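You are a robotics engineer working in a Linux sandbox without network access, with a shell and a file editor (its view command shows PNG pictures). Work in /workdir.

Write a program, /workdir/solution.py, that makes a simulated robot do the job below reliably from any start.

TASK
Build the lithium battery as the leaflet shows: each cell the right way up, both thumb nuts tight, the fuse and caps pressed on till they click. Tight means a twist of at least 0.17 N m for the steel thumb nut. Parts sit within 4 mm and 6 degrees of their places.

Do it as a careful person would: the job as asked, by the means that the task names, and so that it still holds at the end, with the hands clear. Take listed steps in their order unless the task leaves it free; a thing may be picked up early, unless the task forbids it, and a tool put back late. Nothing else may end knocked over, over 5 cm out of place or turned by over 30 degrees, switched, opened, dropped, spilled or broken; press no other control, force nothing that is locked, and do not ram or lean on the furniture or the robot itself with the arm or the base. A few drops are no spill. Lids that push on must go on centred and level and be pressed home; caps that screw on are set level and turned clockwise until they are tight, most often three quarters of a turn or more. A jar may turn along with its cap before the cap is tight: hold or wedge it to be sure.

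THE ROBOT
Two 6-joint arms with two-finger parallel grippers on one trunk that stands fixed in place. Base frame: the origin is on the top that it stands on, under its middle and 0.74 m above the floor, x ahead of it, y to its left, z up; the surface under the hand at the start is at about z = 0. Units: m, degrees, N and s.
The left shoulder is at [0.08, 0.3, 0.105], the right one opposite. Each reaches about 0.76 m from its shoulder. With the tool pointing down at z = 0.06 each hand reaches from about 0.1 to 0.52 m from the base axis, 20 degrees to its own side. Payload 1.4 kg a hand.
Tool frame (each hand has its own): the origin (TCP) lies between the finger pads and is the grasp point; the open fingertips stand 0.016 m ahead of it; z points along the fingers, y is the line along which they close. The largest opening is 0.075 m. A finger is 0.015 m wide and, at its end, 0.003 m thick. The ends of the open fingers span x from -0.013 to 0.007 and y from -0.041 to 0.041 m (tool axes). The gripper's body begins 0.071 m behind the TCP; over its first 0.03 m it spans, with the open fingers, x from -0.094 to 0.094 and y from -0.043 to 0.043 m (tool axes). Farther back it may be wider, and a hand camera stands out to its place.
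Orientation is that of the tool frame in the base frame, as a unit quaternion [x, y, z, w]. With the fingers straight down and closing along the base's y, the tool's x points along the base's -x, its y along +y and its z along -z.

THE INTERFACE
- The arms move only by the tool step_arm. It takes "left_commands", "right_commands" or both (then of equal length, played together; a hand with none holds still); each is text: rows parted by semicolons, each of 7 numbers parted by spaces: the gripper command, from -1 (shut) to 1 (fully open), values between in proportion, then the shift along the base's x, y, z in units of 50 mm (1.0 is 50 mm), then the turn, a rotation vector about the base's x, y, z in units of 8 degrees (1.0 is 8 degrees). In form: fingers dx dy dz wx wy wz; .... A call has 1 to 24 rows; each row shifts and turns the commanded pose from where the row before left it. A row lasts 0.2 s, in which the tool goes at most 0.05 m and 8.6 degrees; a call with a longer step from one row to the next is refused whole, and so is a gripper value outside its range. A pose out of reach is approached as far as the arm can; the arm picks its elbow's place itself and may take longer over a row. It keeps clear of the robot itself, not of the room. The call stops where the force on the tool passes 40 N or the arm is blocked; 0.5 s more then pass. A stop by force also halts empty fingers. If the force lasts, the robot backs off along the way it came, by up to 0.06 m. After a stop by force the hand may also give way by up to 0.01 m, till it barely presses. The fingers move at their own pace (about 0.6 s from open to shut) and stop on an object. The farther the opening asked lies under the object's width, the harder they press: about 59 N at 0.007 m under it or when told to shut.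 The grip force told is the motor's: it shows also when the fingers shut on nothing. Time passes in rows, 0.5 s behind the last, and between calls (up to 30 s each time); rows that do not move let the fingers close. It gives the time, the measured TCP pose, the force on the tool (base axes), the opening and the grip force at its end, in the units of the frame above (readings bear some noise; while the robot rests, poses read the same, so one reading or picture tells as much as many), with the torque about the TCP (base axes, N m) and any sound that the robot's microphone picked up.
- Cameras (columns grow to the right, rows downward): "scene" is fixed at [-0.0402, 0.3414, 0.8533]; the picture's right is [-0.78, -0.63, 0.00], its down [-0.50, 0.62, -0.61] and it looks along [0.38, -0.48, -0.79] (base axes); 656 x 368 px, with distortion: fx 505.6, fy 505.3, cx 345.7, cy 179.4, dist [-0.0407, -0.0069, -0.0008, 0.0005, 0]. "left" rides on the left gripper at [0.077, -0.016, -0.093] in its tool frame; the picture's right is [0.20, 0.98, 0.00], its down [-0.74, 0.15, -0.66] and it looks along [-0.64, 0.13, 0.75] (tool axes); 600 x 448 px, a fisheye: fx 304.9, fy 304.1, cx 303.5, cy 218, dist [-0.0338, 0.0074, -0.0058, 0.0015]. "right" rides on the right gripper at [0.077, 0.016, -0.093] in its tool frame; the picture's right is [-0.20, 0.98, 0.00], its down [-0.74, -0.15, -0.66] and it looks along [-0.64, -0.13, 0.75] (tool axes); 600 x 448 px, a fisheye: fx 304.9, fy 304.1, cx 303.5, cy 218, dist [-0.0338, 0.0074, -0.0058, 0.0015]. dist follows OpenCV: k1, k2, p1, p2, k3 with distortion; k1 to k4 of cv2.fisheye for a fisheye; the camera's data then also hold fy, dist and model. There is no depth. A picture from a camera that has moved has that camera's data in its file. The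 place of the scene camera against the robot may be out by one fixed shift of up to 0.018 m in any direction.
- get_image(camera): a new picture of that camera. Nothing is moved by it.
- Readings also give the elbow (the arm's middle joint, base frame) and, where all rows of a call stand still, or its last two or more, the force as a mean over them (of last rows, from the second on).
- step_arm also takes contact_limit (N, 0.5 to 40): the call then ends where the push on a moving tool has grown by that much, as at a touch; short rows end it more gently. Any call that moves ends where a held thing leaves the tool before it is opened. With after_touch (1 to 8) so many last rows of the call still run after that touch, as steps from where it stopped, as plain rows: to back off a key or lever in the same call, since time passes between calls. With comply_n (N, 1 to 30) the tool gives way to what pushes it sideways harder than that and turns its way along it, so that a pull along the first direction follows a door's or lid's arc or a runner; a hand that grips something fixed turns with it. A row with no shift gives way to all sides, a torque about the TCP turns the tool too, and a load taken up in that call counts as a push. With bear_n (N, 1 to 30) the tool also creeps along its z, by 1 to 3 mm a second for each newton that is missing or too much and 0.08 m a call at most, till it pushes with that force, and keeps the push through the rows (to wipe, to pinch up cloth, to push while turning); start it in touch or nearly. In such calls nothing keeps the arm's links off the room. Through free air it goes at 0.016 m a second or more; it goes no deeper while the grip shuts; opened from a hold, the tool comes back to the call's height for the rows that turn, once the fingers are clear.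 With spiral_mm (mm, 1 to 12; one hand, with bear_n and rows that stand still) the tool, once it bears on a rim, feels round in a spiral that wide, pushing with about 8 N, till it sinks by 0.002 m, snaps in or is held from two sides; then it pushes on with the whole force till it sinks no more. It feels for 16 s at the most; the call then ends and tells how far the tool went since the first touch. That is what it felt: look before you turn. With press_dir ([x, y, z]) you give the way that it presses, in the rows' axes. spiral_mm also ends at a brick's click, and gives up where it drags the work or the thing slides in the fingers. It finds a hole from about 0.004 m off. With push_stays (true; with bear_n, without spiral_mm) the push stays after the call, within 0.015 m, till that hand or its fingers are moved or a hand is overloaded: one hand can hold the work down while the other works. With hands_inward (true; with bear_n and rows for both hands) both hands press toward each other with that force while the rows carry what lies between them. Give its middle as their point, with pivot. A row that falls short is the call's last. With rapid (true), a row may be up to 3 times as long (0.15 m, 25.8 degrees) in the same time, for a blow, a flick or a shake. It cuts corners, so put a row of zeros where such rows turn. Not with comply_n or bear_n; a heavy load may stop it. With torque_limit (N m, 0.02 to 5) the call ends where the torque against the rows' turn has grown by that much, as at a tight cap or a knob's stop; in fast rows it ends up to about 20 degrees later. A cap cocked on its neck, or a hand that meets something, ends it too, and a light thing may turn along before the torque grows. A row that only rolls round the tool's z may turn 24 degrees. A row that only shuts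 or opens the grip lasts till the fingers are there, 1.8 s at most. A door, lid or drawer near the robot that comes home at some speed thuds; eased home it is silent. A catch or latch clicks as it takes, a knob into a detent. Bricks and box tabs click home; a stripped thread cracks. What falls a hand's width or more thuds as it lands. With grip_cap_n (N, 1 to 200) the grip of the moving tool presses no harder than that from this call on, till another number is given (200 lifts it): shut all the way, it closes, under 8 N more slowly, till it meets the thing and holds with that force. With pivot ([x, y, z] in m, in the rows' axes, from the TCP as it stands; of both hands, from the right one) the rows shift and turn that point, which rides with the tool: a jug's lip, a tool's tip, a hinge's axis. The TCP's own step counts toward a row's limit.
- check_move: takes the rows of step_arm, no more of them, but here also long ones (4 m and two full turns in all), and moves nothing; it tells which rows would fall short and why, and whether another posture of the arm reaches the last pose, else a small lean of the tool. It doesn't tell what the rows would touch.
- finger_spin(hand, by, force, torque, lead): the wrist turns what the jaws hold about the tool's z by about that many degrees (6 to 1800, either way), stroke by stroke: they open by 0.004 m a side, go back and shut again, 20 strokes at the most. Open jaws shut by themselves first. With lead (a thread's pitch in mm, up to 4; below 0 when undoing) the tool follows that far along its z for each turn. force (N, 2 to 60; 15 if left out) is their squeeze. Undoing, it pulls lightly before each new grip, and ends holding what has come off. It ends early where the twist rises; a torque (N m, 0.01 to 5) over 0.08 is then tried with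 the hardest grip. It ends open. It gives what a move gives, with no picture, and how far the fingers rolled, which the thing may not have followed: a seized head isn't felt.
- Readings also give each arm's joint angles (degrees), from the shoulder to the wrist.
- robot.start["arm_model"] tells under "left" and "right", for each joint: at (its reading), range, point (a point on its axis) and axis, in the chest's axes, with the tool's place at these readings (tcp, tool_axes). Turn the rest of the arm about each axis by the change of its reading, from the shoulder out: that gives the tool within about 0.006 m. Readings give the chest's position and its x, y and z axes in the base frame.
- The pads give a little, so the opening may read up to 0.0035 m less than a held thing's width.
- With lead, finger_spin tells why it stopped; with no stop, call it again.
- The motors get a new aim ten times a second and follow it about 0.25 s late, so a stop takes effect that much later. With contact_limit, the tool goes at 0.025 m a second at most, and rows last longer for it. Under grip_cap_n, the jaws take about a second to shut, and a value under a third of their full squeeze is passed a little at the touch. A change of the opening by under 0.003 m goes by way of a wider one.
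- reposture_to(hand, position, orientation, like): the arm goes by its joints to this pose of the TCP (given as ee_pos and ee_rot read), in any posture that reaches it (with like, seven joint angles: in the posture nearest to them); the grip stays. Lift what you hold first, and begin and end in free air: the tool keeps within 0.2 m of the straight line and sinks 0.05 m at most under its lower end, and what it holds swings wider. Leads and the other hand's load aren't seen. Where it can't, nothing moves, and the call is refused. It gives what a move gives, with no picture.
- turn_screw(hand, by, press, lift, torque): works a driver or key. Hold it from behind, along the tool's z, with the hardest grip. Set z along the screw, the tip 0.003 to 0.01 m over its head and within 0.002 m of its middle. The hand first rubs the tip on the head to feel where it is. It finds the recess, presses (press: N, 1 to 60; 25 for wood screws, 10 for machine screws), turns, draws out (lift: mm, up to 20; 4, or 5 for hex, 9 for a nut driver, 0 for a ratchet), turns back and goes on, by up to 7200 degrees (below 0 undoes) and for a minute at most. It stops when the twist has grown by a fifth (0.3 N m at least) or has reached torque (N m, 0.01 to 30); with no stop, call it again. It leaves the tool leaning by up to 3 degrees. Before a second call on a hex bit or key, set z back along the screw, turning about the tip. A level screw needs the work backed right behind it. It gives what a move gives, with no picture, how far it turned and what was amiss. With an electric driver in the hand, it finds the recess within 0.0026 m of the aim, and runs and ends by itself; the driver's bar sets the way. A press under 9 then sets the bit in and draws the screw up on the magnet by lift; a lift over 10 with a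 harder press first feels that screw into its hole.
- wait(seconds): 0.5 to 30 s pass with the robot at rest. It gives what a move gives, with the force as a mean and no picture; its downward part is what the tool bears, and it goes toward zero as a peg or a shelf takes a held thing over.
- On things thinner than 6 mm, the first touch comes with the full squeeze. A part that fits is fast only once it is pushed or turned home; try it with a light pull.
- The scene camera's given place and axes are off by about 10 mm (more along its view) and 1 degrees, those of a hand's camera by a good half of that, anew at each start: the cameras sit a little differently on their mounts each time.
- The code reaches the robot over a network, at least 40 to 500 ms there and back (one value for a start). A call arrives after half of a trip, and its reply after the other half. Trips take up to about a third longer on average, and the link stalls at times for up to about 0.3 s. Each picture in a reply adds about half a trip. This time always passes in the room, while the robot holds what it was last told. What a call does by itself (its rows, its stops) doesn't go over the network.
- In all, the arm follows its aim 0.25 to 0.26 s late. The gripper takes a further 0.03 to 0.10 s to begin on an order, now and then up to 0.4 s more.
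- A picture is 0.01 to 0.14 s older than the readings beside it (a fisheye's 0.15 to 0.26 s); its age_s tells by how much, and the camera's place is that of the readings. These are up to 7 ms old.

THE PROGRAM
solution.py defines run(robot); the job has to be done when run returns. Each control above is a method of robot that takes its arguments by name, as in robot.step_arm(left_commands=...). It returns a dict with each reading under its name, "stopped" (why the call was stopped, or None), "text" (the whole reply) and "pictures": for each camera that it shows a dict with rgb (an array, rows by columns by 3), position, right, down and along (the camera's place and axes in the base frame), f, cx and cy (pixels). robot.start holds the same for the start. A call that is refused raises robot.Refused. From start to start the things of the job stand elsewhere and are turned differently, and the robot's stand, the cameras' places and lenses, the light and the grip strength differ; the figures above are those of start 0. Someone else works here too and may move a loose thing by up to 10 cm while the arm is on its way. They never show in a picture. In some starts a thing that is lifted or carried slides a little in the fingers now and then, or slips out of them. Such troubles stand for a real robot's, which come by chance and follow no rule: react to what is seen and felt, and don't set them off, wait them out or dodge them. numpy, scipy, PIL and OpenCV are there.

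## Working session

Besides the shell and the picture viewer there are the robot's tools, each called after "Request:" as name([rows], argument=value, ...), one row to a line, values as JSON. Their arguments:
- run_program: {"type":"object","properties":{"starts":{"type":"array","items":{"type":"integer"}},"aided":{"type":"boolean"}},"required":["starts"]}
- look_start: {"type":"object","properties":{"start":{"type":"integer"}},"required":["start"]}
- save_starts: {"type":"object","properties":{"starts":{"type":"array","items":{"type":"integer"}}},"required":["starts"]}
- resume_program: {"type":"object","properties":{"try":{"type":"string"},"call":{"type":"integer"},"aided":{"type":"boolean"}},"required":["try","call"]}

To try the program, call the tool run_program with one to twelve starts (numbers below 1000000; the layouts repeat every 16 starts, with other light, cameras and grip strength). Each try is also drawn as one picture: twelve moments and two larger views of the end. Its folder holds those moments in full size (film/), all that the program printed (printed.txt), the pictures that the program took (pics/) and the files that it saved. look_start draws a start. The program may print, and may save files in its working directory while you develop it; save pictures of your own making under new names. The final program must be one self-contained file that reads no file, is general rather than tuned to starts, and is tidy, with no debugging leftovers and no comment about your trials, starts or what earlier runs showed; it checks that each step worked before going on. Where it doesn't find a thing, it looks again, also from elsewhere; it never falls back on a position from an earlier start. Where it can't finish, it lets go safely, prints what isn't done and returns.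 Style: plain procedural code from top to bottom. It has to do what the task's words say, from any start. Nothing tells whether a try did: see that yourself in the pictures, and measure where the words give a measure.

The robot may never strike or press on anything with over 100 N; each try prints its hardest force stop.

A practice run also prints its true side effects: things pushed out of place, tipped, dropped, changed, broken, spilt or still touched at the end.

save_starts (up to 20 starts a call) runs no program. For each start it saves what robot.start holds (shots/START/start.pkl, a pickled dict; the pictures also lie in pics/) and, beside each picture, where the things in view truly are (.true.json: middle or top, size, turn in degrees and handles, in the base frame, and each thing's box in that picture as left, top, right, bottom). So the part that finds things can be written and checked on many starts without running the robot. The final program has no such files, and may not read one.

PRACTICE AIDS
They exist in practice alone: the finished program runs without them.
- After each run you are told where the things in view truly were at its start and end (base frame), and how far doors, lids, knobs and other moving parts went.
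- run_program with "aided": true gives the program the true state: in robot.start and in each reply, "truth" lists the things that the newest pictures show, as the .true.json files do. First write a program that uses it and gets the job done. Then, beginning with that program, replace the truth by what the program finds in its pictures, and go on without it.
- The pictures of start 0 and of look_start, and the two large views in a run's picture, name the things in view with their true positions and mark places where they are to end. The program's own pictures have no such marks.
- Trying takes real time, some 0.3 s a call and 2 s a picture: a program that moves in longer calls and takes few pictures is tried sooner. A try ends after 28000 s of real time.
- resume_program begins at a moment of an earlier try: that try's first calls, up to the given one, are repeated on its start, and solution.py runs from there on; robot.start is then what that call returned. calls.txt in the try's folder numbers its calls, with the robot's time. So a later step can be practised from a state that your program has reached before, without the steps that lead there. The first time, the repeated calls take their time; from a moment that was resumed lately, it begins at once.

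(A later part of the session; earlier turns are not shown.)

```bash
cd /workdir; cat src/3_vision.py src/4_calib.py
```

```text
# ---------------------------------------------------------------- pictures

# Hues as (log red / green, log blue / green) against the bench's wood, which evens out the light.
HUES = (('bench', 0, 0), ('bench', 0.08, -0.15), ('bench', -0.08, 0.12), ('grey', -0.42, 0.78), ('grey', -0.28, 0.48),
        ('teal', -1.3, 0.62), ('teal', -2.2, 0.72), ('green', -1.2, -0.05), ('green', -2.1, -0.3),
        ('red', 0.8, 0.6), ('red', 1.3, 0.15), ('red', 2.1, 0.3), ('orange', 0.32, -0.22), ('orange', 0.7, -0.8),
        ('orange', 0.95, -1.8), ('yellow', -0.05, -0.8), ('yellow', 0.1, -1.9))
HUE_STEPS = np.arange(-3, 3, 0.04)
HUE_CHART = np.array([COLOURS.index(hue[0]) for hue in HUES], np.uint8)[
    np.argmin([np.hypot(HUE_STEPS[:, None] - red, HUE_STEPS - blue) for _, red, blue in HUES], axis=0)]
# How well a seen colour fits an expected one: sheen makes black look grey, and steel mirrors the bench.
ALSO_SEEN_AS = {('black', 'grey'): 0.45, ('grey', 'black'): 0.3, ('steel', 'grey'): 1, ('steel', 'black'): 0.4,
                ('steel', 'bench'): 0.45}
LIKENESS = np.array([[ALSO_SEEN_AS.get((wanted, seen), wanted == seen) for seen in COLOURS] for wanted in COLOURS], np.float32)
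BENCH = (80, 560), (-640, 360)


def project(view, points):
    """The pixels at which points of the base frame are seen."""
    local = carry(inv(view['tool'] @ view['mount']), points)
    radius = np.hypot(local[..., 0], local[..., 1]) + 1e-9
    angle = np.arctan2(radius, local[..., 2])
    bent = angle * np.polyval([*view['dist'][::-1], 1], np.minimum(angle, 1.3) ** 2)
    return local[..., :2] * (bent / radius)[..., None] * view['focal'] + view['centre']


def eye_of(view):
    return (view['tool'] @ view['mount'])[:3, 3]


def in_picture(view, pixels):
    size = view['light'].shape[1::-1]
    return np.all((pixels > 4) & (pixels < np.subtract(size, 5)), axis=-1) & (norm(pixels - view['centre'], axis=-1) < 298)


def in_sight(view, points, grown=1.0):
    """Which points lie in the picture and not behind the hand."""
    hand = hand_solids(view['tool'], view['opening'])[:-2]
    return in_picture(view, project(view, points)) & ~hidden(hand, eye_of(view), points, grown)


def sample(image, pixels, mode=cv2.INTER_LINEAR):
    return cv2.remap(image, np.atleast_2d(pixels[..., 0]).astype(np.float32),
                     np.atleast_2d(pixels[..., 1]).astype(np.float32), mode, borderMode=cv2.BORDER_REPLICATE)


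def make_view(arm, picture, opening):
    given = np.eye(4)
    given[:3] = np.array([picture['right'], picture['down'], picture['along'], np.multiply(picture['position'], 1000)]).T
    joints = inverse(arm, given @ inv(GIVEN_MOUNT[arm]))
    light = cv2.GaussianBlur((picture['rgb'].astype(np.float32) / 255 + 0.01) ** 2.2, (0, 0), 0.6)
    return {'arm': arm, 'joints': joints, 'tool': tool_at(arm, joints), 'mount': ARMS[arm]['mount'],
            'opening': opening, 'light': light, 'dist': picture['dist'],
            'focal': np.array([picture['f'], picture['fy']]), 'centre': np.array([picture['cx'], picture['cy']])}


def colours_of(view):
    """The picture as numbers of COLOURS."""
    if 'colours' not in view:
        points = level_grid(np.arange(*BENCH[0], 6), np.arange(*BENCH[1], 6), 0).reshape(-1, 3)
        seen = np.log(sample(view['light'], project(view, points[in_sight(view, points, 5)]))[0])
        warm = seen[(np.abs(seen[:, 0] - seen[:, 1] - 0.46) < 0.35) & (np.abs(seen[:, 2] - seen[:, 1] + 0.77) < 0.3)]
        if len(warm) > 100:
            ARMS[view['arm']]['wood'] = np.exp(np.median(warm, axis=0))
        logs = np.log(view['light'] / ARMS[view['arm']]['wood'] + [0.007, 0.01, 0.022])
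        steps = np.clip((logs[..., ::2] - logs[..., 1:2] + 3) / 0.04, 0, len(HUE_STEPS) - 1).astype(int)
        colours = HUE_CHART[steps[..., 0], steps[..., 1]]
        dark = np.where(colours == COLOURS.index('grey'), logs[..., 1] < -0.9, logs.max(axis=2) < -2.3)
        colours[dark] = COLOURS.index('black')
        view['colours'] = colours * open_pixels(view)
    return view['colours']


def open_pixels(view):
    """Which pixels show the room rather than the hand or the lens's rim."""
    height, width = view['light'].shape[:2]
    pixels = level_grid(np.arange(1.5, width, 4), np.arange(1.5, height, 4), 0)[..., :2].reshape(-1, 2)
    flat = cv2.fisheye.undistortPoints(((pixels - view['centre']) / view['focal'])[:, None], np.eye(3), np.array(view['dist']))
    points = carry(view['tool'] @ view['mount'], 200 * np.c_[flat[:, 0], np.ones(len(flat))])
    coarse = in_sight(view, points, 1.5).reshape(width // 4, height // 4).T
    return coarse.repeat(4, axis=0).repeat(4, axis=1)


def colours_at(view, points):
    return sample(colours_of(view), project(view, points), cv2.INTER_NEAREST)


# ---------------------------------------------------------------- fitting shapes to edges

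def nearest_edges(view, pixels, normals, reach):
    """How far along its normal the likeliest edge lies from each pixel, and how clear it is (0 to 1)."""
    steps = np.arange(-reach - 1, reach + 1.01, 0.25)
    across = pixels[:, None] + steps[:, None] * normals[:, None]
    along = normals[:, None, ::-1] * [-1, 1]
    profile = sum(sample(view['light'], across + k * along, cv2.INTER_CUBIC) for k in (-1, 0, 1)) / 3
    slope = norm(profile[:, 4:] - profile[:, :-4], axis=2)
    contrast = slope * 0.4 / np.sqrt(np.maximum(profile[:, 2:-2].mean(axis=2), 0) + 0.01)
    peaks = (slope[:, 1:-1] >= slope[:, :-2]) & (slope[:, 1:-1] > slope[:, 2:])
    merit = peaks * np.minimum(contrast, 0.05 + 0.2 * contrast)[:, 1:-1] * np.exp(-(steps[3:-3] / reach) ** 2)
    rows, best = np.arange(len(pixels)), merit.argmax(axis=1) + 1
    before, peak, after = (slope[rows, best + k] for k in (-1, 0, 1))
    offsets = steps[best + 2] + 0.25 * np.clip(0.5 * (before - after) / (before - 2 * peak + after - 1e-9), -1, 1)
    return offsets, np.clip(contrast[rows, best] / 0.03 - 0.25, 0, 1) * (merit.max(axis=1) > 0)


def visible_edges(view, kind, pose, others, riders=()):
    """The edges, in its own frame, that the camera sees of a shape and of the parts (kind, pose on it) that it bears."""
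    if kind == 'fingers':
        return FINGER_EDGES
    eye, edges, solids = eye_of(view), [], []
    for piece, within in [(kind, np.eye(4)), *riders]:
        own = np.vstack([EDGES[piece], upright_edges(SHAPES[piece], carry(inv(pose @ within), eye))])
        edges.append(np.hstack([carry(within, own[:, :3]), own[:, 3:] @ within[:3, :3].T]))
        solids += solids_of(piece, within)
    edges = np.vstack(edges)
    edges = edges[~hidden(solids, carry(inv(pose), eye), edges[:, :3], -0.4)]
    points = carry(pose, edges[:, :3])
    return edges[in_sight(view, points) & ~hidden(others, eye, points, 0.8)]


def fit(view, kind, pose, spread, others=(), reaches=(7, 4, 2.5, 1.5), axes=None, riders=()):
    """Moves a shape onto the picture's edges, by about the spread (along and about its own or the given axes).

    Returns the pose, the share of its visible edges that the picture shows, and their number.
    """
    axes = pose if axes is None else axes
    change, stiffness, within = np.zeros(6), 1 / np.square(spread), inv(axes) @ pose
    for reach in reaches:
        now = axes @ twist(change) @ within
        edges = visible_edges(view, kind, now, others, riders)
        if len(edges) < 10:
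            return pose, 0.0, 0
        pixels = project(view, carry(now, edges[:, :3]))
        tangents = project(view, carry(now, edges[:, :3] + 0.1 * edges[:, 3:])) - pixels
        normals = tangents[:, ::-1] * [1, -1] / (norm(tangents, axis=1)[:, None] + 1e-9)
        offsets, clear = nearest_edges(view, pixels, normals, reach)
        nudged = np.array([carry(axes @ twist(change + 1e-4 * unit) @ within, edges[:, :3]) for unit in np.eye(6)])
        slopes = ((project(view, nudged) - pixels) * normals).sum(axis=2) / 1e-4
        step = np.zeros(6)
        for width in np.array([1.0, 0.5, 0.3, 0.2, 0.2]) * reach:
            weighted = slopes * clear / (1 + ((offsets - step @ slopes) / width) ** 2) ** 2 / 0.5 ** 2
            step = np.linalg.solve(weighted @ slopes.T + np.diag(stiffness), weighted @ offsets - stiffness * change)
        change += step
    support = np.mean(np.sqrt(clear) * np.exp(-((offsets - step @ slopes) / 0.8) ** 2))
    return axes @ twist(change) @ within, support, len(edges)


def colour_match(view, kind, pose, others=()):
    """How well the picture has the part's colours where it should (0 to 1), and how much of the part it shows."""
    points, inner, colours = (values[::1 + len(values) // 500] for values in SKINS[kind])
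    facing = ~hidden(SOLIDS[kind], carry(inv(pose), eye_of(view)), points, -0.4)
    points, colours = carry(pose, inner[facing]), colours[facing]
    seen = colours_at(view, points)[0]
    shown = (seen > 0) & ~hidden(others, eye_of(view), points, 0)
    if shown.sum() < 10:
        return 0.0, 0.0
    counts = np.bincount(colours[shown])
    matches = np.bincount(colours[shown], LIKENESS[colours, seen][shown]) / np.maximum(counts, 1)
    return np.exp(np.average(np.log(0.1 + 0.9 * matches), weights=np.sqrt(counts))), shown.mean()


# ---------------------------------------------------------------- finding parts

def evidence(views, prism, xs, ys):
    """Maps from -1 to 1: that a place lies on the prism's top, and that it lies beside the prism."""
    likeness = LIKENESS[COLOURS.index(prism[7])]
    on, beside, count = np.zeros((3, len(xs), len(ys)), np.float32)
    for view in views:
        top, bottom = (colours_at(view, level_grid(xs, ys, z)) for z in (prism[6], prism[5]))
        weight = (top > 0) / (1 + np.hypot(xs[:, None] - eye_of(view)[0], ys - eye_of(view)[1]) / 150) ** 2
        on += weight * (2 * likeness[top] - 1)
        beside += weight * np.where((likeness[top] == 1) & (likeness[bottom] == 1), -1, 1)
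        count += weight
    return on / (count + 0.01), beside / (count + 0.01)


def guesses(views, kind, area, count):
    """The likeliest poses of a part that stands on the bench, by the colours of its tops."""
    shape = SHAPES[kind]
    size = np.hypot(*shape[0][3:5]) / 2 + 6
    step = 1.2 + size / 30
    edge = int(size / step)
    xs, ys = (np.arange(low - size, high + size, step) for low, high in area)
    offsets = step * np.arange(-edge, edge + 1)
    yaws = np.arange(0, PERIOD[kind] + 1e-6, 2.5 * step / size)
    scores, total = np.zeros((len(yaws), len(xs), len(ys)), np.float32), 0
    for prism in shape:
        if not prism[7] or prism[3] < size / 2 - 7 or not on_top(shape, prism, level_grid(offsets, offsets, 0)).any():
            continue
        on, beside = evidence(views, prism, xs, ys)
        total += prism[3]
        for score, yaw in zip(scores, yaws):
            local = carry(turn(z=-yaw), level_grid(offsets, offsets, 0))
            top, outside = on_top(shape, prism, local), gap(prism, local)
            ring = (outside > 1) & (outside < 3 + 2 * step)
            for hole in (other for other in shape if not other[7] and other[5] == 0):
                ring |= (gap(hole, local) < -1) & (outside < 0)
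            score += prism[3] * (cv2.filter2D(on, -1, top / max(top.sum(), 1)) + cv2.filter2D(beside, -1, ring / ring.sum()))
    best = scores.max(axis=0)[edge:-edge, edge:-edge] / total
    peaks = np.argwhere((best >= cv2.dilate(best, np.ones((7, 7)))) & (best > 0.7))
    return [at(xs[i], ys[j], 0, yaws[scores[:, i, j].argmax()])
            for i, j in peaks[np.argsort(-best[tuple(peaks.T)])][:count] + edge]


def around(pose, radius):
    return [(centre - radius, centre + radius) for centre in pose[:2, 3]]


# ---------------------------------------------------------------- calibration

LANDMARKS = ('holder', 'frame', 'cover')
ERROR_SPREAD = np.array([1.5, 1.5, 2, 2.5, 2.5, 2.5, 0.7, 0.7]) * DEG
MOUNT_SPREAD = np.array([5, 5, 5, 0.4 * DEG, 0.4 * DEG, 0.4 * DEG])
LOOSE = np.array([20, 20, 20, 4 * DEG, 4 * DEG, 10 * DEG])


def fit_mount(view):
    """Where the camera sits on the hand, from the open fingers' outline; None if that isn't seen."""
    camera, given = view['tool'] @ view['mount'], GIVEN_MOUNT[view['arm']]
    starts = [camera @ inv(given) @ at(*shift) for shift in itertools.product((-9, -3, 3, 9), repeat=3)]
    tool, support, _ = max((fit(view, 'fingers', start, MOUNT_SPREAD) for start in starts), key=lambda found: found[1])
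    tool, support, _ = fit(view, 'fingers', camera @ inv(given) @ at(*(given @ inv(camera) @ tool)[:3, 3]), MOUNT_SPREAD, (), (4, 2, 1.5))
    return inv(tool) @ camera if support > 0.58 else None


def sight_landmarks(view, earlier):
    """The poses of the big parts as the camera sees them, whatever the errors of the arm."""
    sightings = {}
    for kind in LANDMARKS:
        known = [other['tool'] @ other['mount'] @ other['sightings'][kind] for other in earlier if kind in other['sightings']]
        area = around(known[-1], 60) if known else BENCH
        starts = [pose @ at(yaw=yaw) for pose in guesses([view], kind, area, 3) for yaw in (0, np.pi)[:1 + (kind == 'cover')]]
        fits = [fit(view, kind, start, LOOSE, (), (14, 10, 7, 4, 2.5, 1.5)) for start in starts]
        pose, support, count = max(fits, key=lambda found: found[1], default=(None, 0, 0))
        if support > 0.55 and count > 0.4 * len(EDGES[kind]) and colour_match(view, kind, pose)[0] > 0.6:
            sightings[kind] = inv(view['tool'] @ view['mount']) @ pose
    return sightings


def like(pose, model, period):
    """Of the poses in which a part looks the same, the one that is turned most like the model."""
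    off = yaw_of(inv(pose) @ model)
    return pose @ at(yaw=period * round(off / period) if period else off)


def calibrate(views):
    """Fits the joints' errors and the cameras' mounts so that all views agree on the big parts."""
    marks = {}
    for view in views:
        for kind, seen in view['sightings'].items():
            pose = view['tool'] @ view['mount'] @ seen
            marks.setdefault(kind, [pose[0, 3], pose[1, 3], yaw_of(pose)])

    def misfits(values):
        for arm, own in zip(SIDE, values[:28].reshape(2, 14)):
            ARMS[arm].update(errors=own[:8] * ERROR_SPREAD, mount=GIVEN_MOUNT[arm] @ twist(own[8:] * MOUNT_SPREAD))
        places = dict(zip(marks, np.reshape(list(marks.values()), (-1, 3)) + values[28:].reshape(-1, 3) * [1, 1, DEG]))
        rows = []
        for view in views:
            view.update(tool=tool_at(view['arm'], view['joints']), mount=ARMS[view['arm']]['mount'])
            if view['fitted mount'] is not None:
                rows.append(untwist(view['mount'] @ inv(view['fitted mount'])) / [0.5, 0.5, 0.5, 0.01, 0.01, 0.01])
            for kind, seen in view['sightings'].items():
                x, y, yaw = places[kind]
                pose = like(view['tool'] @ view['mount'] @ seen, at(x, y, 0, yaw), PERIOD[kind])
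                rows.append(untwist(at(yaw=-yaw) @ at(-x, -y) @ pose) / [1, 1, 1, 0.006, 0.006, 0.005])
        rows = np.ravel(rows)
        return np.concatenate([values[:28], rows / (1 + (rows / 3) ** 2) ** 0.25])

    return misfits(least_squares(misfits, np.zeros(28 + 3 * len(marks)), max_nfev=8).x)
```

```bash
cd /workdir; cat src/5_find.py src/6_motion.py src/8_survey.py
```

```text
# ---------------------------------------------------------------- the parts on the bench

# Every part that has been found: its kind, its pose, and the seat it has been put into, if any.
PARTS = []
NEEDED = {'holder': 1, 'cover': 1, 'frame': 1, 'plus cell': 4, 'minus cell': 4, 'wide link': 1, 'red link': 1,
          'black link': 1, 'fuse': 1, 'red cap': 1, 'nut': 2, 'black cap': 1}
STANDING = np.array([8, 8, 1, 0.4 * DEG, 0.4 * DEG, 8 * DEG])
SURE = 0.25


def solids_but(*left_out):
    return [planes for part in PARTS if not any(part is other for other in left_out)
            for planes in solids_of(part['kind'], part['pose'])]


def overlaps(kind, pose, parts):
    points = carry(pose, SKINS[kind][0])
    return any((gap(SHAPES[part['kind']][0], carry(inv(part['pose']), points)) < -3).any() for part in parts)


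def judge(views, kind, pose, others):
    """Fits a guess in the views that show it best. Returns the pose and how sure it is (0 to 1)."""
    worth = [colour_match(view, kind, pose, others)[1] ** 2 / norm(eye_of(view) - pose[:3, 3]) ** 2 for view in views]
    results = []
    for index in np.argsort(worth)[:-4:-1]:
        fitted, support, _ = fit(views[index], kind, pose, STANDING, others, (6, 4, 2.5, 1.5))
        match, shown = colour_match(views[index], kind, fitted, others)
        if shown > 0.35:
            results.append((fitted, support * match, worth[index]))
    if not results:
        return pose, 0.0
    return (max(results, key=lambda result: result[1] * result[2])[0],
            np.average([result[1] for result in results], weights=[result[2] for result in results]))


def candidates(views, kind, area, count, known):
    """Poses of parts of this kind other than the known ones, the surest first."""
    others = [planes for part in known for planes in solids_of(part['kind'], part['pose'])]
    found = []
    for guess in guesses(views, kind, area, count):
        if not overlaps(kind, guess, known):
            turned = [guess, guess @ at(yaw=np.pi)][:1 + (PERIOD[kind] > np.pi)]
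            found.append(max((judge(views, kind, pose, others) for pose in turned), key=lambda result: result[1]))
    return sorted(found, key=lambda result: -result[1])


def find_parts(views, kinds, area):
    """Adds to PARTS the parts of these kinds that are still missing."""
    def missing(kind):
        return NEEDED[kind] - sum(part['kind'] == kind for part in PARTS)

    found = [(sure, kind, pose) for kind in kinds if missing(kind)
             for pose, sure in candidates(views, kind, area, NEEDED[kind] + 6, PARTS)]
    for sure, kind, pose in sorted(found, key=lambda entry: -entry[0]):
        if sure > SURE and missing(kind) and not overlaps(kind, pose, PARTS):
            PARTS.append({'kind': kind, 'pose': pose, 'seat': None, 'sure': sure})


def part_of(kind):
    return next(part for part in PARTS if part['kind'] == kind)


def marks_shown(views, pose):
    """Above zero where the holder's red plus marks are seen as this pose expects them, below where they lack."""
    marks = carry(pose, [[[x + dx, -47.5, 13 + dz] for dx in (-3, 0, 3) for dz in (-3, 0, 3)] for x in COLUMNS[::2]])
    votes = 0
    for view in views:
        towards = eye_of(view) - marks.mean(axis=(0, 1))
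        facing = -towards @ pose[:3, 1] / norm(towards)
        for mark, seen in zip(marks, colours_at(view, marks)):
            if facing > 0.3 and seen.all() and not hidden(solids_but(part_of('holder')), eye_of(view), mark, 2).any():
                votes += facing * (1 if (seen == COLOURS.index('red')).sum() > 1 else -1)
    return votes


# ---------------------------------------------------------------- the room

# The wall on the right, the leaflet ahead and the wiring board on the left, as solids.
ROOM = {}
LEAFLET_LEAN, BOARD_HEIGHT = 0.3, 95


def first_run(covered):
    """For each row, the index at which a long covered stretch begins; NaN where there is none."""
    runs = np.lib.stride_tricks.sliding_window_view(covered, 12, axis=1).all(axis=2)
    return np.where(runs.any(axis=1), runs.argmax(axis=1), np.nan)


def map_room(views):
    """Finds where the bare bench ends around the holder. Returns the area in which parts can lie."""
    x, y = part_of('holder')['pose'][:2, 3]
    xs, ys = np.arange(200, 700, 4), y + np.arange(-560, 561, 4)
    grid = level_grid(xs, ys, 0)
    seen = np.array([colours_at(view, grid) for view in views])
    covered = (seen > 0).any(axis=0) & ~(seen == COLOURS.index('bench')).any(axis=0)
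    for part in PARTS:
        covered &= gap(SHAPES[part['kind']][0], carry(inv(part['pose']), grid)) > 3
    middle, near = len(ys) // 2, xs < 480
    wall = y - 4 * np.nanpercentile(first_run(covered[near, middle::-1]), 60)
    board = y + 4 * np.nanmedian(np.append(first_run(covered[near, middle:]), 140))
    feet = 480 + 4 * first_run(covered[~near].T)
    usual = np.nanmedian(feet[np.abs(ys - y) < 150])
    on = (np.abs(feet - usual) < 20) & (ys > wall + 20) & (ys < board - 20)
    line_of_foot = np.polyfit(ys[on], feet[on], 1)
    ends = np.percentile(ys[on], [1, 99]) + [-5, 5]
    ROOM['leaflet'] = faces([(np.polyval(line_of_foot, end) + dx, end, z) for end in ends
                             for dx, z in ((0, 0), (200, 0), (300 * LEAFLET_LEAN, 300))])
    ROOM['wall'] = np.array([[0, 1, 0, -wall]])
    ROOM['board'] = np.array([[0, -1, 0, board], [0, 0, 1, -BOARD_HEIGHT]])
    return (60, usual + 40), (wall, board)


# ---------------------------------------------------------------- moving an arm
# Friction lets each joint trail its command by a play, to the side it last came from (its heading).
# A joint that is to turn back is therefore first commanded across its play.

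PLAY = np.array([0.18, 0.45, 0.4, 0.3, 0.3, 0.28]) * DEG
AT_REST = 0.15 * DEG
SWING = np.array([0.35, 0.55, 0.5, 0.5, 0.5, 0.45]) * DEG
STIFFNESS = np.array([80, 80, 80, 10, 10, 10]) * 1000.0
TREMBLE = (1, -1, 1, -0.8, 0.6, -0.4, 0)


def note(reply):
    """Takes in the readings of a reply."""
    for arm, state in ARMS.items():
        given = at(*np.multiply(reply[arm + '_ee_pos'], 1000))
        given[:3, :3] = Rotation.from_quat(reply[arm + '_ee_rot']).as_matrix()
        state.update(joints=inverse(arm, given), opening=1000 * reply[arm + '_gripper_width'])
    return reply


def tool_of(arm):
    return tool_at(arm, ARMS[arm]['joints'])


def send(robot, arm, aims, touching=False, **options):
    """Commands the joints through a list of aims, with the fingers as they are told to be.

    In free air the last command is reckoned from the readings; in touch it is remembered.
    """
    state = ARMS[arm]
    poses = [forward(arm, joints) for joints in [state['aim'], *aims]]
    rows = []
    for before, after in zip(poses, poses[1:]):
        step = np.concatenate([(after - before)[:3, 3] / 50, untwist(after @ inv(before))[3:] / (8 * DEG)])
        count = int(max(norm(step[:3]) / 0.9, norm(step[3:]))) + 1
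        rows += [' '.join(f'{value:.5f}' for value in [2 * state['told opening'] / OPEN - 1, *step / count])] * count
    for first in range(0, len(rows), 24):
        reply = note(robot.step_arm(**{arm + '_commands': ';'.join(rows[first:first + 24])}, **options))
        if reply['stopped']:
            state['heading'], touching = np.zeros(6), False
            break
    state['aim'] = aims[-1] if touching else state['joints'] + PLAY * state['heading']
    return reply


def follow(robot, arm, path, **options):
    """Moves through a list of joint readings in one go."""
    state = ARMS[arm]
    last, aims = state['joints'], []
    for joints in path:
        moves = np.abs(joints - last) > AT_REST
        state['heading'] = np.where(moves, np.sign(joints - last), state['heading'])
        last = np.where(moves, joints, last)
        aims.append(joints + PLAY * state['heading'])
    return send(robot, arm, aims, **options)


def quiet_swing(arm, joints):
    """Directions in which all joints can swing together while the fingertips move least."""
    tip = forward(arm, joints) @ at(z=20)
    shifts = np.array([(forward(arm, joints + swing) @ at(z=20) - tip)[:3, 3] for swing in np.diag(SWING)])
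    signs = np.array(list(itertools.product((1,), *[(1, -1)] * 5)))
    return signs[norm(signs @ shifts, axis=1).argmin()]


def nudge(robot, arm, goal, push=0, **options):
    """Makes a small move exactly: a dying tremble of all joints keeps them from sticking short of it."""
    state = ARMS[arm]
    joints = joints_for(arm, goal)
    if state['heading'].any() or state['swing'] is None:
        state['swing'] = SWING * quiet_swing(arm, joints)
    state['heading'] = np.zeros(6)
    return send(robot, arm, [joints + push + share * state['swing'] for share in TREMBLE], **options)


def push_for(arm, point, force, torque=(0, 0, 0)):
    """How far beyond their places the soft joints are commanded to bear on a point with this force and torque."""
    joints = ARMS[arm]['joints']
    tool = tool_at(arm, joints)
    moves = [tool_at(arm, joints + 1e-4 * unit) @ inv(tool) for unit in np.eye(6)]
    return np.array([(carry(move, point) - point) @ force + untwist(move)[3:] @ torque for move in moves]) / 1e-4 / STIFFNESS


def work_down(robot, arm, start, end, point, force, radius=0.0):
    """Lowers a held part with trembling joints and a growing push, circling so that it finds an opening close by."""
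    swing = SWING * quiet_swing(arm, joints_for(arm, end))
    push, aims = push_for(arm, point, [0, 0, -force]), []
    for index, tremble in enumerate([1, -1] * 10 + [0.8, -0.6, 0.4, 0]):
        size = radius * np.clip((17 - index) / 4, 0, 1)
        circle = at(*point) @ at(size * np.cos(0.9 * index), size * np.sin(0.9 * index), 0, size * np.sin(1.5 * index) / 200) @ at(*-point)
        pose = circle @ start @ twist(untwist(inv(start) @ end) * min(1, index / 10))
        aims.append(joints_for(arm, pose) + push * min(1, index / 19) ** 3 + tremble * swing)
    ARMS[arm]['heading'] = np.zeros(6)
    return send(robot, arm, aims, touching=True)


def miss(pose, goal):
    """How far a pose is from its goal in mm; height and turn count less."""
    turned = untwist(inv(goal) @ pose)[3:]
    return norm(np.concatenate([(pose - goal)[:3, 3] * [1, 1, 0.5], 0.5 * turned / DEG]))


def settle(robot, arm, goal, tolerance=0.8):
    """Nudges the tool onto a pose close by. Returns whether it got there."""
    for _ in range(6):
        if miss(tool_of(arm), goal) < tolerance:
            return True
        nudge(robot, arm, goal)
    return miss(tool_of(arm), goal) < tolerance


def straight(start, goal, step=15):
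    """Poses on the straight way from one pose to another, without the first."""
    change = untwist(inv(start) @ goal)
    count = int(max(norm(change[:3]) / step, norm(change[3:]) / (5 * DEG))) + 1
    return [start @ twist(change * (index + 1) / count) for index in range(count)]


def slide(robot, arm, goal, step=15, **options):
    return follow(robot, arm, [joints_for(arm, pose) for pose in straight(tool_of(arm), goal, step)], **options)


def set_fingers(robot, arm, opening, **options):
    ARMS[arm]['told opening'] = opening
    return send(robot, arm, [ARMS[arm]['aim']] * 3, touching=True, **options)


# ---------------------------------------------------------------- looking round

GROUPS = (('cover', 'frame'), ('plus cell', 'minus cell'), ('wide link', 'red link', 'black link'),
          ('fuse', 'red cap', 'nut', 'black cap'))
# Where to look from: (x, y from the holder, yaw in degrees).
STATIONS = {'right': ((330, 0, 0), (340, -140, -25), (200, -160, -25), (300, 30, -60), (330, -20, 70), (340, 140, 35),
                      (210, 190, 20), (160, 40, 0)),
            'left': ((330, 330, 0), (170, 300, -10), (340, 170, -30), (220, 120, -60), (300, 40, -20))}


def look(robot, arm):
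    return make_view(arm, robot.get_image(camera=arm)['pictures'][arm], ARMS[arm]['opening'])


def over(arm, x, y, yaw, height=178):
    """A pose for looking down, or None where the arm can't take one."""
    pose = leaned(arm, at(x, y, height, yaw) @ DOWN)
    return pose if pose is not None and -pose[2, 2] > np.cos(38 * DEG) and norm([x, y] - foot(arm)[:2]) > 150 else None


def park(robot, arm):
    """Draws an arm back to its own side."""
    pose = over(arm, 235, 300 * SIDE[arm] + (70 if arm == 'left' else -10), 0, 200)
    return miss(tool_of(arm), pose) < 30 or travel(robot, arm, pose)


def take_turn(robot, arm):
    """Makes room for an arm."""
    return park(robot, 'left' if arm == 'right' else 'right')


def survey_view(robot, arm, x, y, yaw, views):
    """Looks from one place, if the arm gets there, and adds the view."""
    pose = over(arm, x, y, yaw)
    if pose is None or not take_turn(robot, arm) or not travel(robot, arm, pose):
        return
    view = look(robot, arm)
    mounts = [other['fitted mount'] for other in views if other['arm'] == arm and other['fitted mount'] is not None]
    view['fitted mount'] = fit_mount(view) if len(mounts) < 3 else None
    if view['fitted mount'] is not None and not mounts:
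        ARMS[arm]['mount'] = view['mount'] = view['fitted mount']
    view['sightings'] = sight_landmarks(view, views)
    views.append(view)


def survey(robot):
    """Calibrates both arms on the big parts and finds all parts. Returns whether none is missing."""
    views = []
    for x, y, yaw in ((260, -210, 0), (300, -90, 20), (300, -310, -10), (220, 0, 30), (360, -180, 45)):
        survey_view(robot, 'right', x, y, yaw * DEG, views)
        if views and 'holder' in views[-1]['sightings']:
            break
    else:
        return False
    middle = (views[-1]['tool'] @ views[-1]['mount'] @ views[-1]['sightings']['holder'])[1, 3]
    for dx, dy, dyaw in ((0, 0, 0), (-40, 50, 20), (30, 25, -15)):
        for arm, stations in STATIONS.items():
            for x, y, yaw in stations:
                survey_view(robot, arm, x + dx, middle + y + dy, (yaw + dyaw) * DEG, views)
            calibrate(views)
        PARTS.clear()
        find_parts(views, ['holder'], BENCH)
        if PARTS:
            holder = part_of('holder')
            find_parts(views, GROUPS[0], around(holder['pose'], 400))
            area = map_room(views)
            for kinds in GROUPS[1:]:
                find_parts(views, kinds, area)
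            votes = marks_shown(views, holder['pose']) - marks_shown(views, holder['pose'] @ at(yaw=np.pi))
            holder.update(pose=holder['pose'] @ at(yaw=0 if votes > 0 else np.pi), seat=at())
            if len(PARTS) == sum(NEEDED.values()) and abs(votes) > 1:
                return True
    return False


def begin(robot):
    PARTS.clear()
    ROOM.clear()
    for arm in SIDE:
        ARMS[arm] = {'errors': np.zeros(8), 'mount': GIVEN_MOUNT[arm], 'wood': np.array([0.25, 0.16, 0.075]),
                     'heading': np.zeros(6), 'swing': None, 'told opening': OPEN, 'held': None}
    note(robot.start)
    for state in ARMS.values():
        state['aim'] = state['joints']
```

```bash
cd /workdir; cat src/7_plan.py src/90_track.py
```

```text
# ---------------------------------------------------------------- room to move

CRUISE = 138
POSTS = np.vstack([outline(disc(x, y, 55, 0, 0), z)[:, :3] for x, y, top in ((0, 0, 400), (60, 300, 150), (60, -300, 150))
                   for z in range(0, top, 10)])
# For each arm, the space that the other one takes while it is parked.
OTHER_ARM = {'left': prism_faces(block(130, -330, 500, 210, 170, 700)), 'right': prism_faces(block(130, 350, 500, 210, 170, 700))}
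BODY_CORNERS = np.vstack([corners(prism, z) for prism in (PALM, CAMERA, WRIST_BODY) for z in prism[5:7]])


def obstacles(*left_out):
    """Points on everything that stands on the bench."""
    return np.vstack([POSTS] + [carry(part['pose'], SKINS[part['kind']][0]) for part in PARTS
                                if not any(part is other for other in left_out)])


def extremes(tool, opening, load=None):
    """The corners of the hand and of its load, which is a kind of part with its pose in the hand."""
    tips = [(x, side * (opening / 2 + thick), z) for z, *ends, thick in FINGER[:3] for x in ends for side in (-1, 1)]
    held = [carry(load[1], corners(prism, z)) for prism in SHAPES[load[0]] for z in prism[5:7]] if load else []
    return carry(tool, np.vstack([tips, BODY_CORNERS, *held]))


def distance(solids, points):
    """About how far the nearest point lies outside the solids."""
    return min((points @ planes[:, :3].T + planes[:, 3]).max(axis=1).min(initial=99) for planes in solids) if solids else 99


def clearance(arm, tool, opening, points, load=None):
    """The least distance, up to 15 mm, from the elbow, the hand and its load to these points and to the room."""
    outer = extremes(tool, opening, load)
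    near = points[np.all((points > outer.min(axis=0) - 15) & (points < outer.max(axis=0) + 15), axis=1)]
    solids = hand_solids(tool, opening) + (solids_of(load[0], tool @ load[1]) if load else [])
    swing, shoulder, *_, roll = inverse(arm, tool)
    elbow = foot(arm) + [0, np.sin(swing) * (20 + UPPER_ARM * np.sin(shoulder)) - 50, 200]
    motor = carry(tool @ at(-CRANK, 0, -HAND, -roll), [[-88, -28, 0], [-88, 28, 0]])
    return min(15, distance(solids, near), distance([*ROOM.values(), OTHER_ARM[arm]], np.vstack([outer, elbow, motor])),
               carry(tool, BODY_CORNERS)[:, 2].min())


def leaned(arm, pose):
    """The pose with the fingers leaning outward just so far that the arm reaches it; None if it can't."""
    out = pose[:2, 3] - foot(arm)[:2]
    axis = np.array([out[1], -out[0], 0]) / norm(out)
    for angle in np.arange(0, 51, 2.5) * DEG:
        tilted = pose.copy()
        tilted[:3, :3] = turn(*axis * angle)[:3, :3] @ pose[:3, :3]
        if leeway(joints_for(arm, tilted)) > 3 * DEG:
            return tilted
    return None


def column(arm, pose, opening, load=None):
    """Poses straight up from this one until the hand and its load are above all parts."""
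    poses = [pose]
    while poses[-1] is not None and extremes(poses[-1], opening, load)[:, 2].min() < CRUISE:
        poses.append(leaned(arm, at(z=15 * len(poses)) @ pose))
    return None if poses[-1] is None else poses


def sweep(stops):
    """Joint readings on the way through a list of them, without the first."""
    return [joints for start, end in zip(stops, stops[1:])
            for joints in np.linspace(start, end, int(np.abs(end - start).max() / (4 * DEG)) + 2)[1:]]


def routes(arm, goal, opening, load):
    """Ways to a pose, the plainest first: straight; up, across and down; the same with the arm drawn in."""
    start = tool_of(arm)
    if miss(start, goal) < 60:
        yield [joints_for(arm, pose) for pose in straight(start, goal)]
    up, down = ([joints_for(arm, pose) for pose in column(arm, end, opening, load) or [end]] for end in (start, goal))
    for radius, height in ((None, None), (280, 230), (220, 280)):
        stops = [up[-1], down[-1]]
        if radius:
            hub = joints_for(arm, leaned(arm, at(*foot(arm)[:2], height) @ at(x=radius) @ DOWN))
            swing = np.clip((up[-1][0] + down[-1][0]) / 2, *sorted([-15 * DEG * SIDE[arm], -60 * DEG * SIDE[arm]]))
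            stops[1:1] = [np.r_[turned, hub[1:5], end[5]] for turned, end in (
                (up[-1][0], up[-1]), (swing, up[-1]), (swing, down[-1]), (down[-1][0], down[-1]))]
        yield up[1:] + up[-1:] + sweep(stops) + down[::-1]


def travel(robot, arm, goal):
    """Brings the tool to a pose in free air, clear of everything. Returns whether it got there."""
    held = ARMS[arm]['held']
    load, points = held and (held['kind'], held['in hand']), obstacles(held)
    opening = max(ARMS[arm]['opening'], ARMS[arm]['told opening'])
    wanted = min(9, *(clearance(arm, end, opening, points, load) - 1 for end in (tool_of(arm), goal)))
    tried = []
    for path in routes(arm, goal, opening, load):
        tried.append((min(clearance(arm, tool_at(arm, joints), opening, points, load) for joints in path), path))
        if tried[-1][0] >= wanted:
            break
    room, path = max(tried, key=lambda entry: entry[0])
    return room > min(0, wanted) and not follow(robot, arm, path + path[-1:])['stopped']


# ---------------------------------------------------------------- choosing a grasp
# A grip is (x, y, turns, width, height of the fingertips, top of what they hold, cost).

QUARTERS, ALL_ROUND = np.arange(4) * np.pi / 2, np.arange(24) * np.pi / 12
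ALONG_Y, ALONG_X = QUARTERS[::2], QUARTERS[1::2]
GRIPS = {
    'plus cell': [(0, 0, [0], 32, 46, 70, 0), (0, 0, [0], 32, 56, 70, 0.3)],
    'frame': [(x, 0, ALONG_X, 12, 1.5, 9, 0) for x in (-36, 36)] + [(0, y, ALONG_Y, 15.8, 1.5, 9, 0.1) for y in (-40, 40)],
    'red link': [(0, -12, ALL_ROUND, 14, 12, 25, 0)],
    'wide link': [(0, 0, ALONG_Y, 16, 6.5, 17, 0), (0, 0, ALONG_X, 28, 6.5, 17, 0.1)],
    'cover': [(0, 24, ALONG_Y, 12, 18, 31, 0), (0, 24, ALONG_X, 52, 18, 31, 0.3)],
    'nut': [(0, 0, [0], 23.6, 4.5, 17, 0)],
    'fuse': [(0, 0, ALONG_Y, 17, 14, 27, 0), (0, 0, ALONG_X, 22, 14, 27, 0)],
    'red cap': [(0, 0, [0], 21, 4, 18, 0)],
}
GRIPS.update({'minus cell': GRIPS['plus cell'], 'black link': GRIPS['red link'], 'black cap': GRIPS['red cap']})
TILTS = np.array([0, 8, -10, 16, -20, 24, 32, 40]) * DEG
PICK_ROOM, RELEASE_ROOM = 13, 6
GOOD = 1.15


def grasps_of(kind):
    """Ways to hold a part: the tool's pose in the part's frame, the width held and a cost."""
    for (x, y, turns, width, tips, top, cost), tilt in itertools.product(GRIPS[kind], TILTS):
        half = (top - tips) / 2
        for yaw in turns:
            tool = at(x, y, tips + half * np.cos(tilt) + 7 * np.sin(abs(tilt)), yaw) @ turn(y=-tilt) @ DOWN @ at(z=half - 16)
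            if distance(hand_solids(tool, width + RELEASE_ROOM), SKINS[kind][0]) > 1:
                yield tool, width, cost + tilt ** 2 * 2


def alike(kind, pose):
    """The poses in which a part looks as in this one."""
    return [pose @ at(yaw=yaw) for yaw in (np.arange(0, 6.2, PERIOD[kind]) if PERIOD[kind] else ALL_ROUND)]


def access(arm, kind, pose, grasp, opening, upright, points):
    """The cost of holding a part in this pose and of the way up from there; inf where it can't be done.

    The first stretch of that way, of the length upright, is made without leaning.
    """
    tool, load = pose @ grasp, (kind, inv(grasp))
    slack = min(leeway(joints_for(arm, at(z=height) @ tool)) for height in (-3, upright)) / DEG
    if slack < 3:
        return np.inf
    room = clearance(arm, tool, opening, points)
    poses = column(arm, tool, opening, load) if room > 1 else None
    if poses is None:
        return np.inf
    for above in poses[1:]:
        room = min(room, clearance(arm, above, opening, points, load if above[2, 3] > tool[2, 3] + upright else None))
        if room < 1:
            return np.inf
    return 2 / min(room, 8) + 2 / min(slack, 12)


def plan(part, goals, upright):
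    """The best way to bring a part into one of the goal poses, or None."""
    kind, points, best = part['kind'], obstacles(part), {'cost': np.inf}
    for (grasp, width, cost), arm in itertools.product(sorted(grasps_of(kind), key=lambda entry: entry[2]), SIDE):
        if cost + 0.83 > best['cost']:
            break
        picks = [(access(arm, kind, pose, grasp, width + PICK_ROOM, 20, points), pose) for pose in alike(kind, part['pose'])]
        pick_cost, start = min(picks, key=lambda entry: entry[0])
        if cost + pick_cost + 0.41 < best['cost']:
            places = [(access(arm, kind, pose, grasp, width + RELEASE_ROOM, upright, points), pose)
                      for goal in goals for pose in alike(kind, goal)]
            place_cost, end = min(places, key=lambda entry: entry[0])
            if cost + pick_cost + place_cost < best['cost']:
                best = {'cost': cost + pick_cost + place_cost, 'arm': arm, 'grasp': grasp, 'width': width, 'start': start, 'end': end}
    return best if best['cost'] < np.inf else None



def free_places(part, yaws):
    """Clear places on the bench for this part: between the arms, before the right one and before the left one."""
    points = obstacles(part)
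    grid = level_grid(np.arange(140, 440, 20), np.arange(-440, 300, 20), 0).reshape(-1, 3)
    for ideal, yaw in itertools.product(((240, 0, 0), (300, -230, 0), (300, 200, 0)), yaws):
        for spot in sorted(grid, key=lambda spot: norm(spot - ideal))[:120]:
            pose = at(*spot, yaw)
            if (distance(solids_of(part['kind'], pose), points) > 32
                    and distance(ROOM.values(), carry(pose, SKINS[part['kind']][0])) > 40):
                yield pose
                break


def plan_relay(part, goals, upright):
    """The way to a place on the bench from which a part is taken better, with the cost of the harder leg; or None."""
    best, stand = {'cost': np.inf}, part['pose']
    yaws = [yaw_of(goals[0]) + turned * DEG for turned in (0, -60, 60)] if PERIOD[part['kind']] else [0]
    for pose in list(free_places(part, yaws)):
        part['pose'] = pose
        second = plan(part, goals, upright)
        part['pose'] = stand
        first = second and second['cost'] < best['cost'] and plan(part, [pose], 10)
        if first and max(second['cost'], first['cost'] - 0.6) < best['cost']:
            best = {**first, 'cost': max(second['cost'], first['cost'] - 0.6)}
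        if best['cost'] < GOOD:
            break
    return best if best['cost'] < np.inf else None


# ---------------------------------------------------------------- keeping track of the parts

# How far a part may be from where it is believed to be: on the bench, in its seat, in the fingers, or as seen from
# an arm that is pushed aside.
NEAR = np.array([5, 5, 0.3, 0.15 * DEG, 0.15 * DEG, 4 * DEG])
SEATED = np.array([0.3, 0.3, 0.03, 0.01 * DEG, 0.01 * DEG, 0.3 * DEG])
GRIPPED = np.array([0.3, 0.3, 0.3, 0.1 * DEG, 0.4 * DEG, 0.5 * DEG])
SLIPPED = np.array([3, 0.3, 3, 0.3 * DEG, 6 * DEG, 3 * DEG])
SHAKEN = np.array([5, 5, 5, 0.3 * DEG, 0.3 * DEG, 0.5 * DEG])
REACHES = (10, 7, 4, 2.5, 1.5)


def level(pose):
    return at(*pose[:3, 3], yaw_of(pose))


def sight(view, part, spread, axes=None, reaches=REACHES, borne=()):
    """Fits a part, with any parts borne by it, near where it is believed to be.

    Returns its pose, the share of the edges that are found there, and the number of edges in sight.
    """
    others, start = solids_but(part, *borne), part['pose']
    within = [(other['kind'], inv(start) @ other['pose']) for other in borne]
    fits = [fit(view, part['kind'], start, spread, others, reaches[first:], axes, within) for first in range(0, len(reaches) - 1, 2)]
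    return max(fits, key=lambda found: found[1] * found[2])


def seated():
    return [part for part in PARTS if part['seat'] is not None]


def top_of_stack():
    """The uppermost of the big parts that are built in."""
    return next(part for part in map(part_of, LANDMARKS[::-1]) if part['seat'] is not None)


def move_stack(top, pose):
    base = pose @ inv(top['seat'])
    for part in seated():
        part['pose'] = base @ part['seat']


def sight_stack(view):
    """Measures where the battery stands, by its top. Returns whether it is seen where it should be."""
    top = top_of_stack()
    cells = [part for part in seated() if part is not top] if top['kind'] == 'holder' else []
    pose, support, count = sight(view, top, SHAKEN, view['tool'], (20, 14, *REACHES), cells)
    if support > 0.42 and count > 60:
        move_stack(top, pose)
    return support > 0.42 and count > 60


def sight_load(view, fresh=False):
    """Measures how the held part sits in the fingers, if it is freshly taken or has slid. Returns whether it is there."""
    part, tool = ARMS[view['arm']]['held'], view['tool']
    if abs(view['opening'] + 1.2 - part['width']) > 3.5:
        return False
    part['pose'] = tool @ part['in hand']
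    pose, support, count = sight(view, part, GRIPPED, tool) if fresh else sight(view, part, GRIPPED / 10, tool, REACHES[-2:])
    slid, new_support, new_count = sight(view, part, SLIPPED, tool, (20, 14, *REACHES))
    if new_support > 0.4 and new_support * new_count > 1.3 * support * count + 8:
        pose, fresh = slid, True
    if fresh:
        part.update({'pose': pose, 'in hand': inv(tool) @ pose})
    return True


def sight_loose(view, part):
    """Measures where a part stands on the bench. Returns whether it is there."""
    part['pose'] = at(*part['pose'][:2, 3], 0, yaw_of(part['pose']))
    pose, support, _ = sight(view, part, NEAR)
    there = support * np.sqrt(colour_match(view, part['kind'], pose, solids_but(part))[0]) > SURE
    if there:
        part['pose'] = level(pose)
    return there
```

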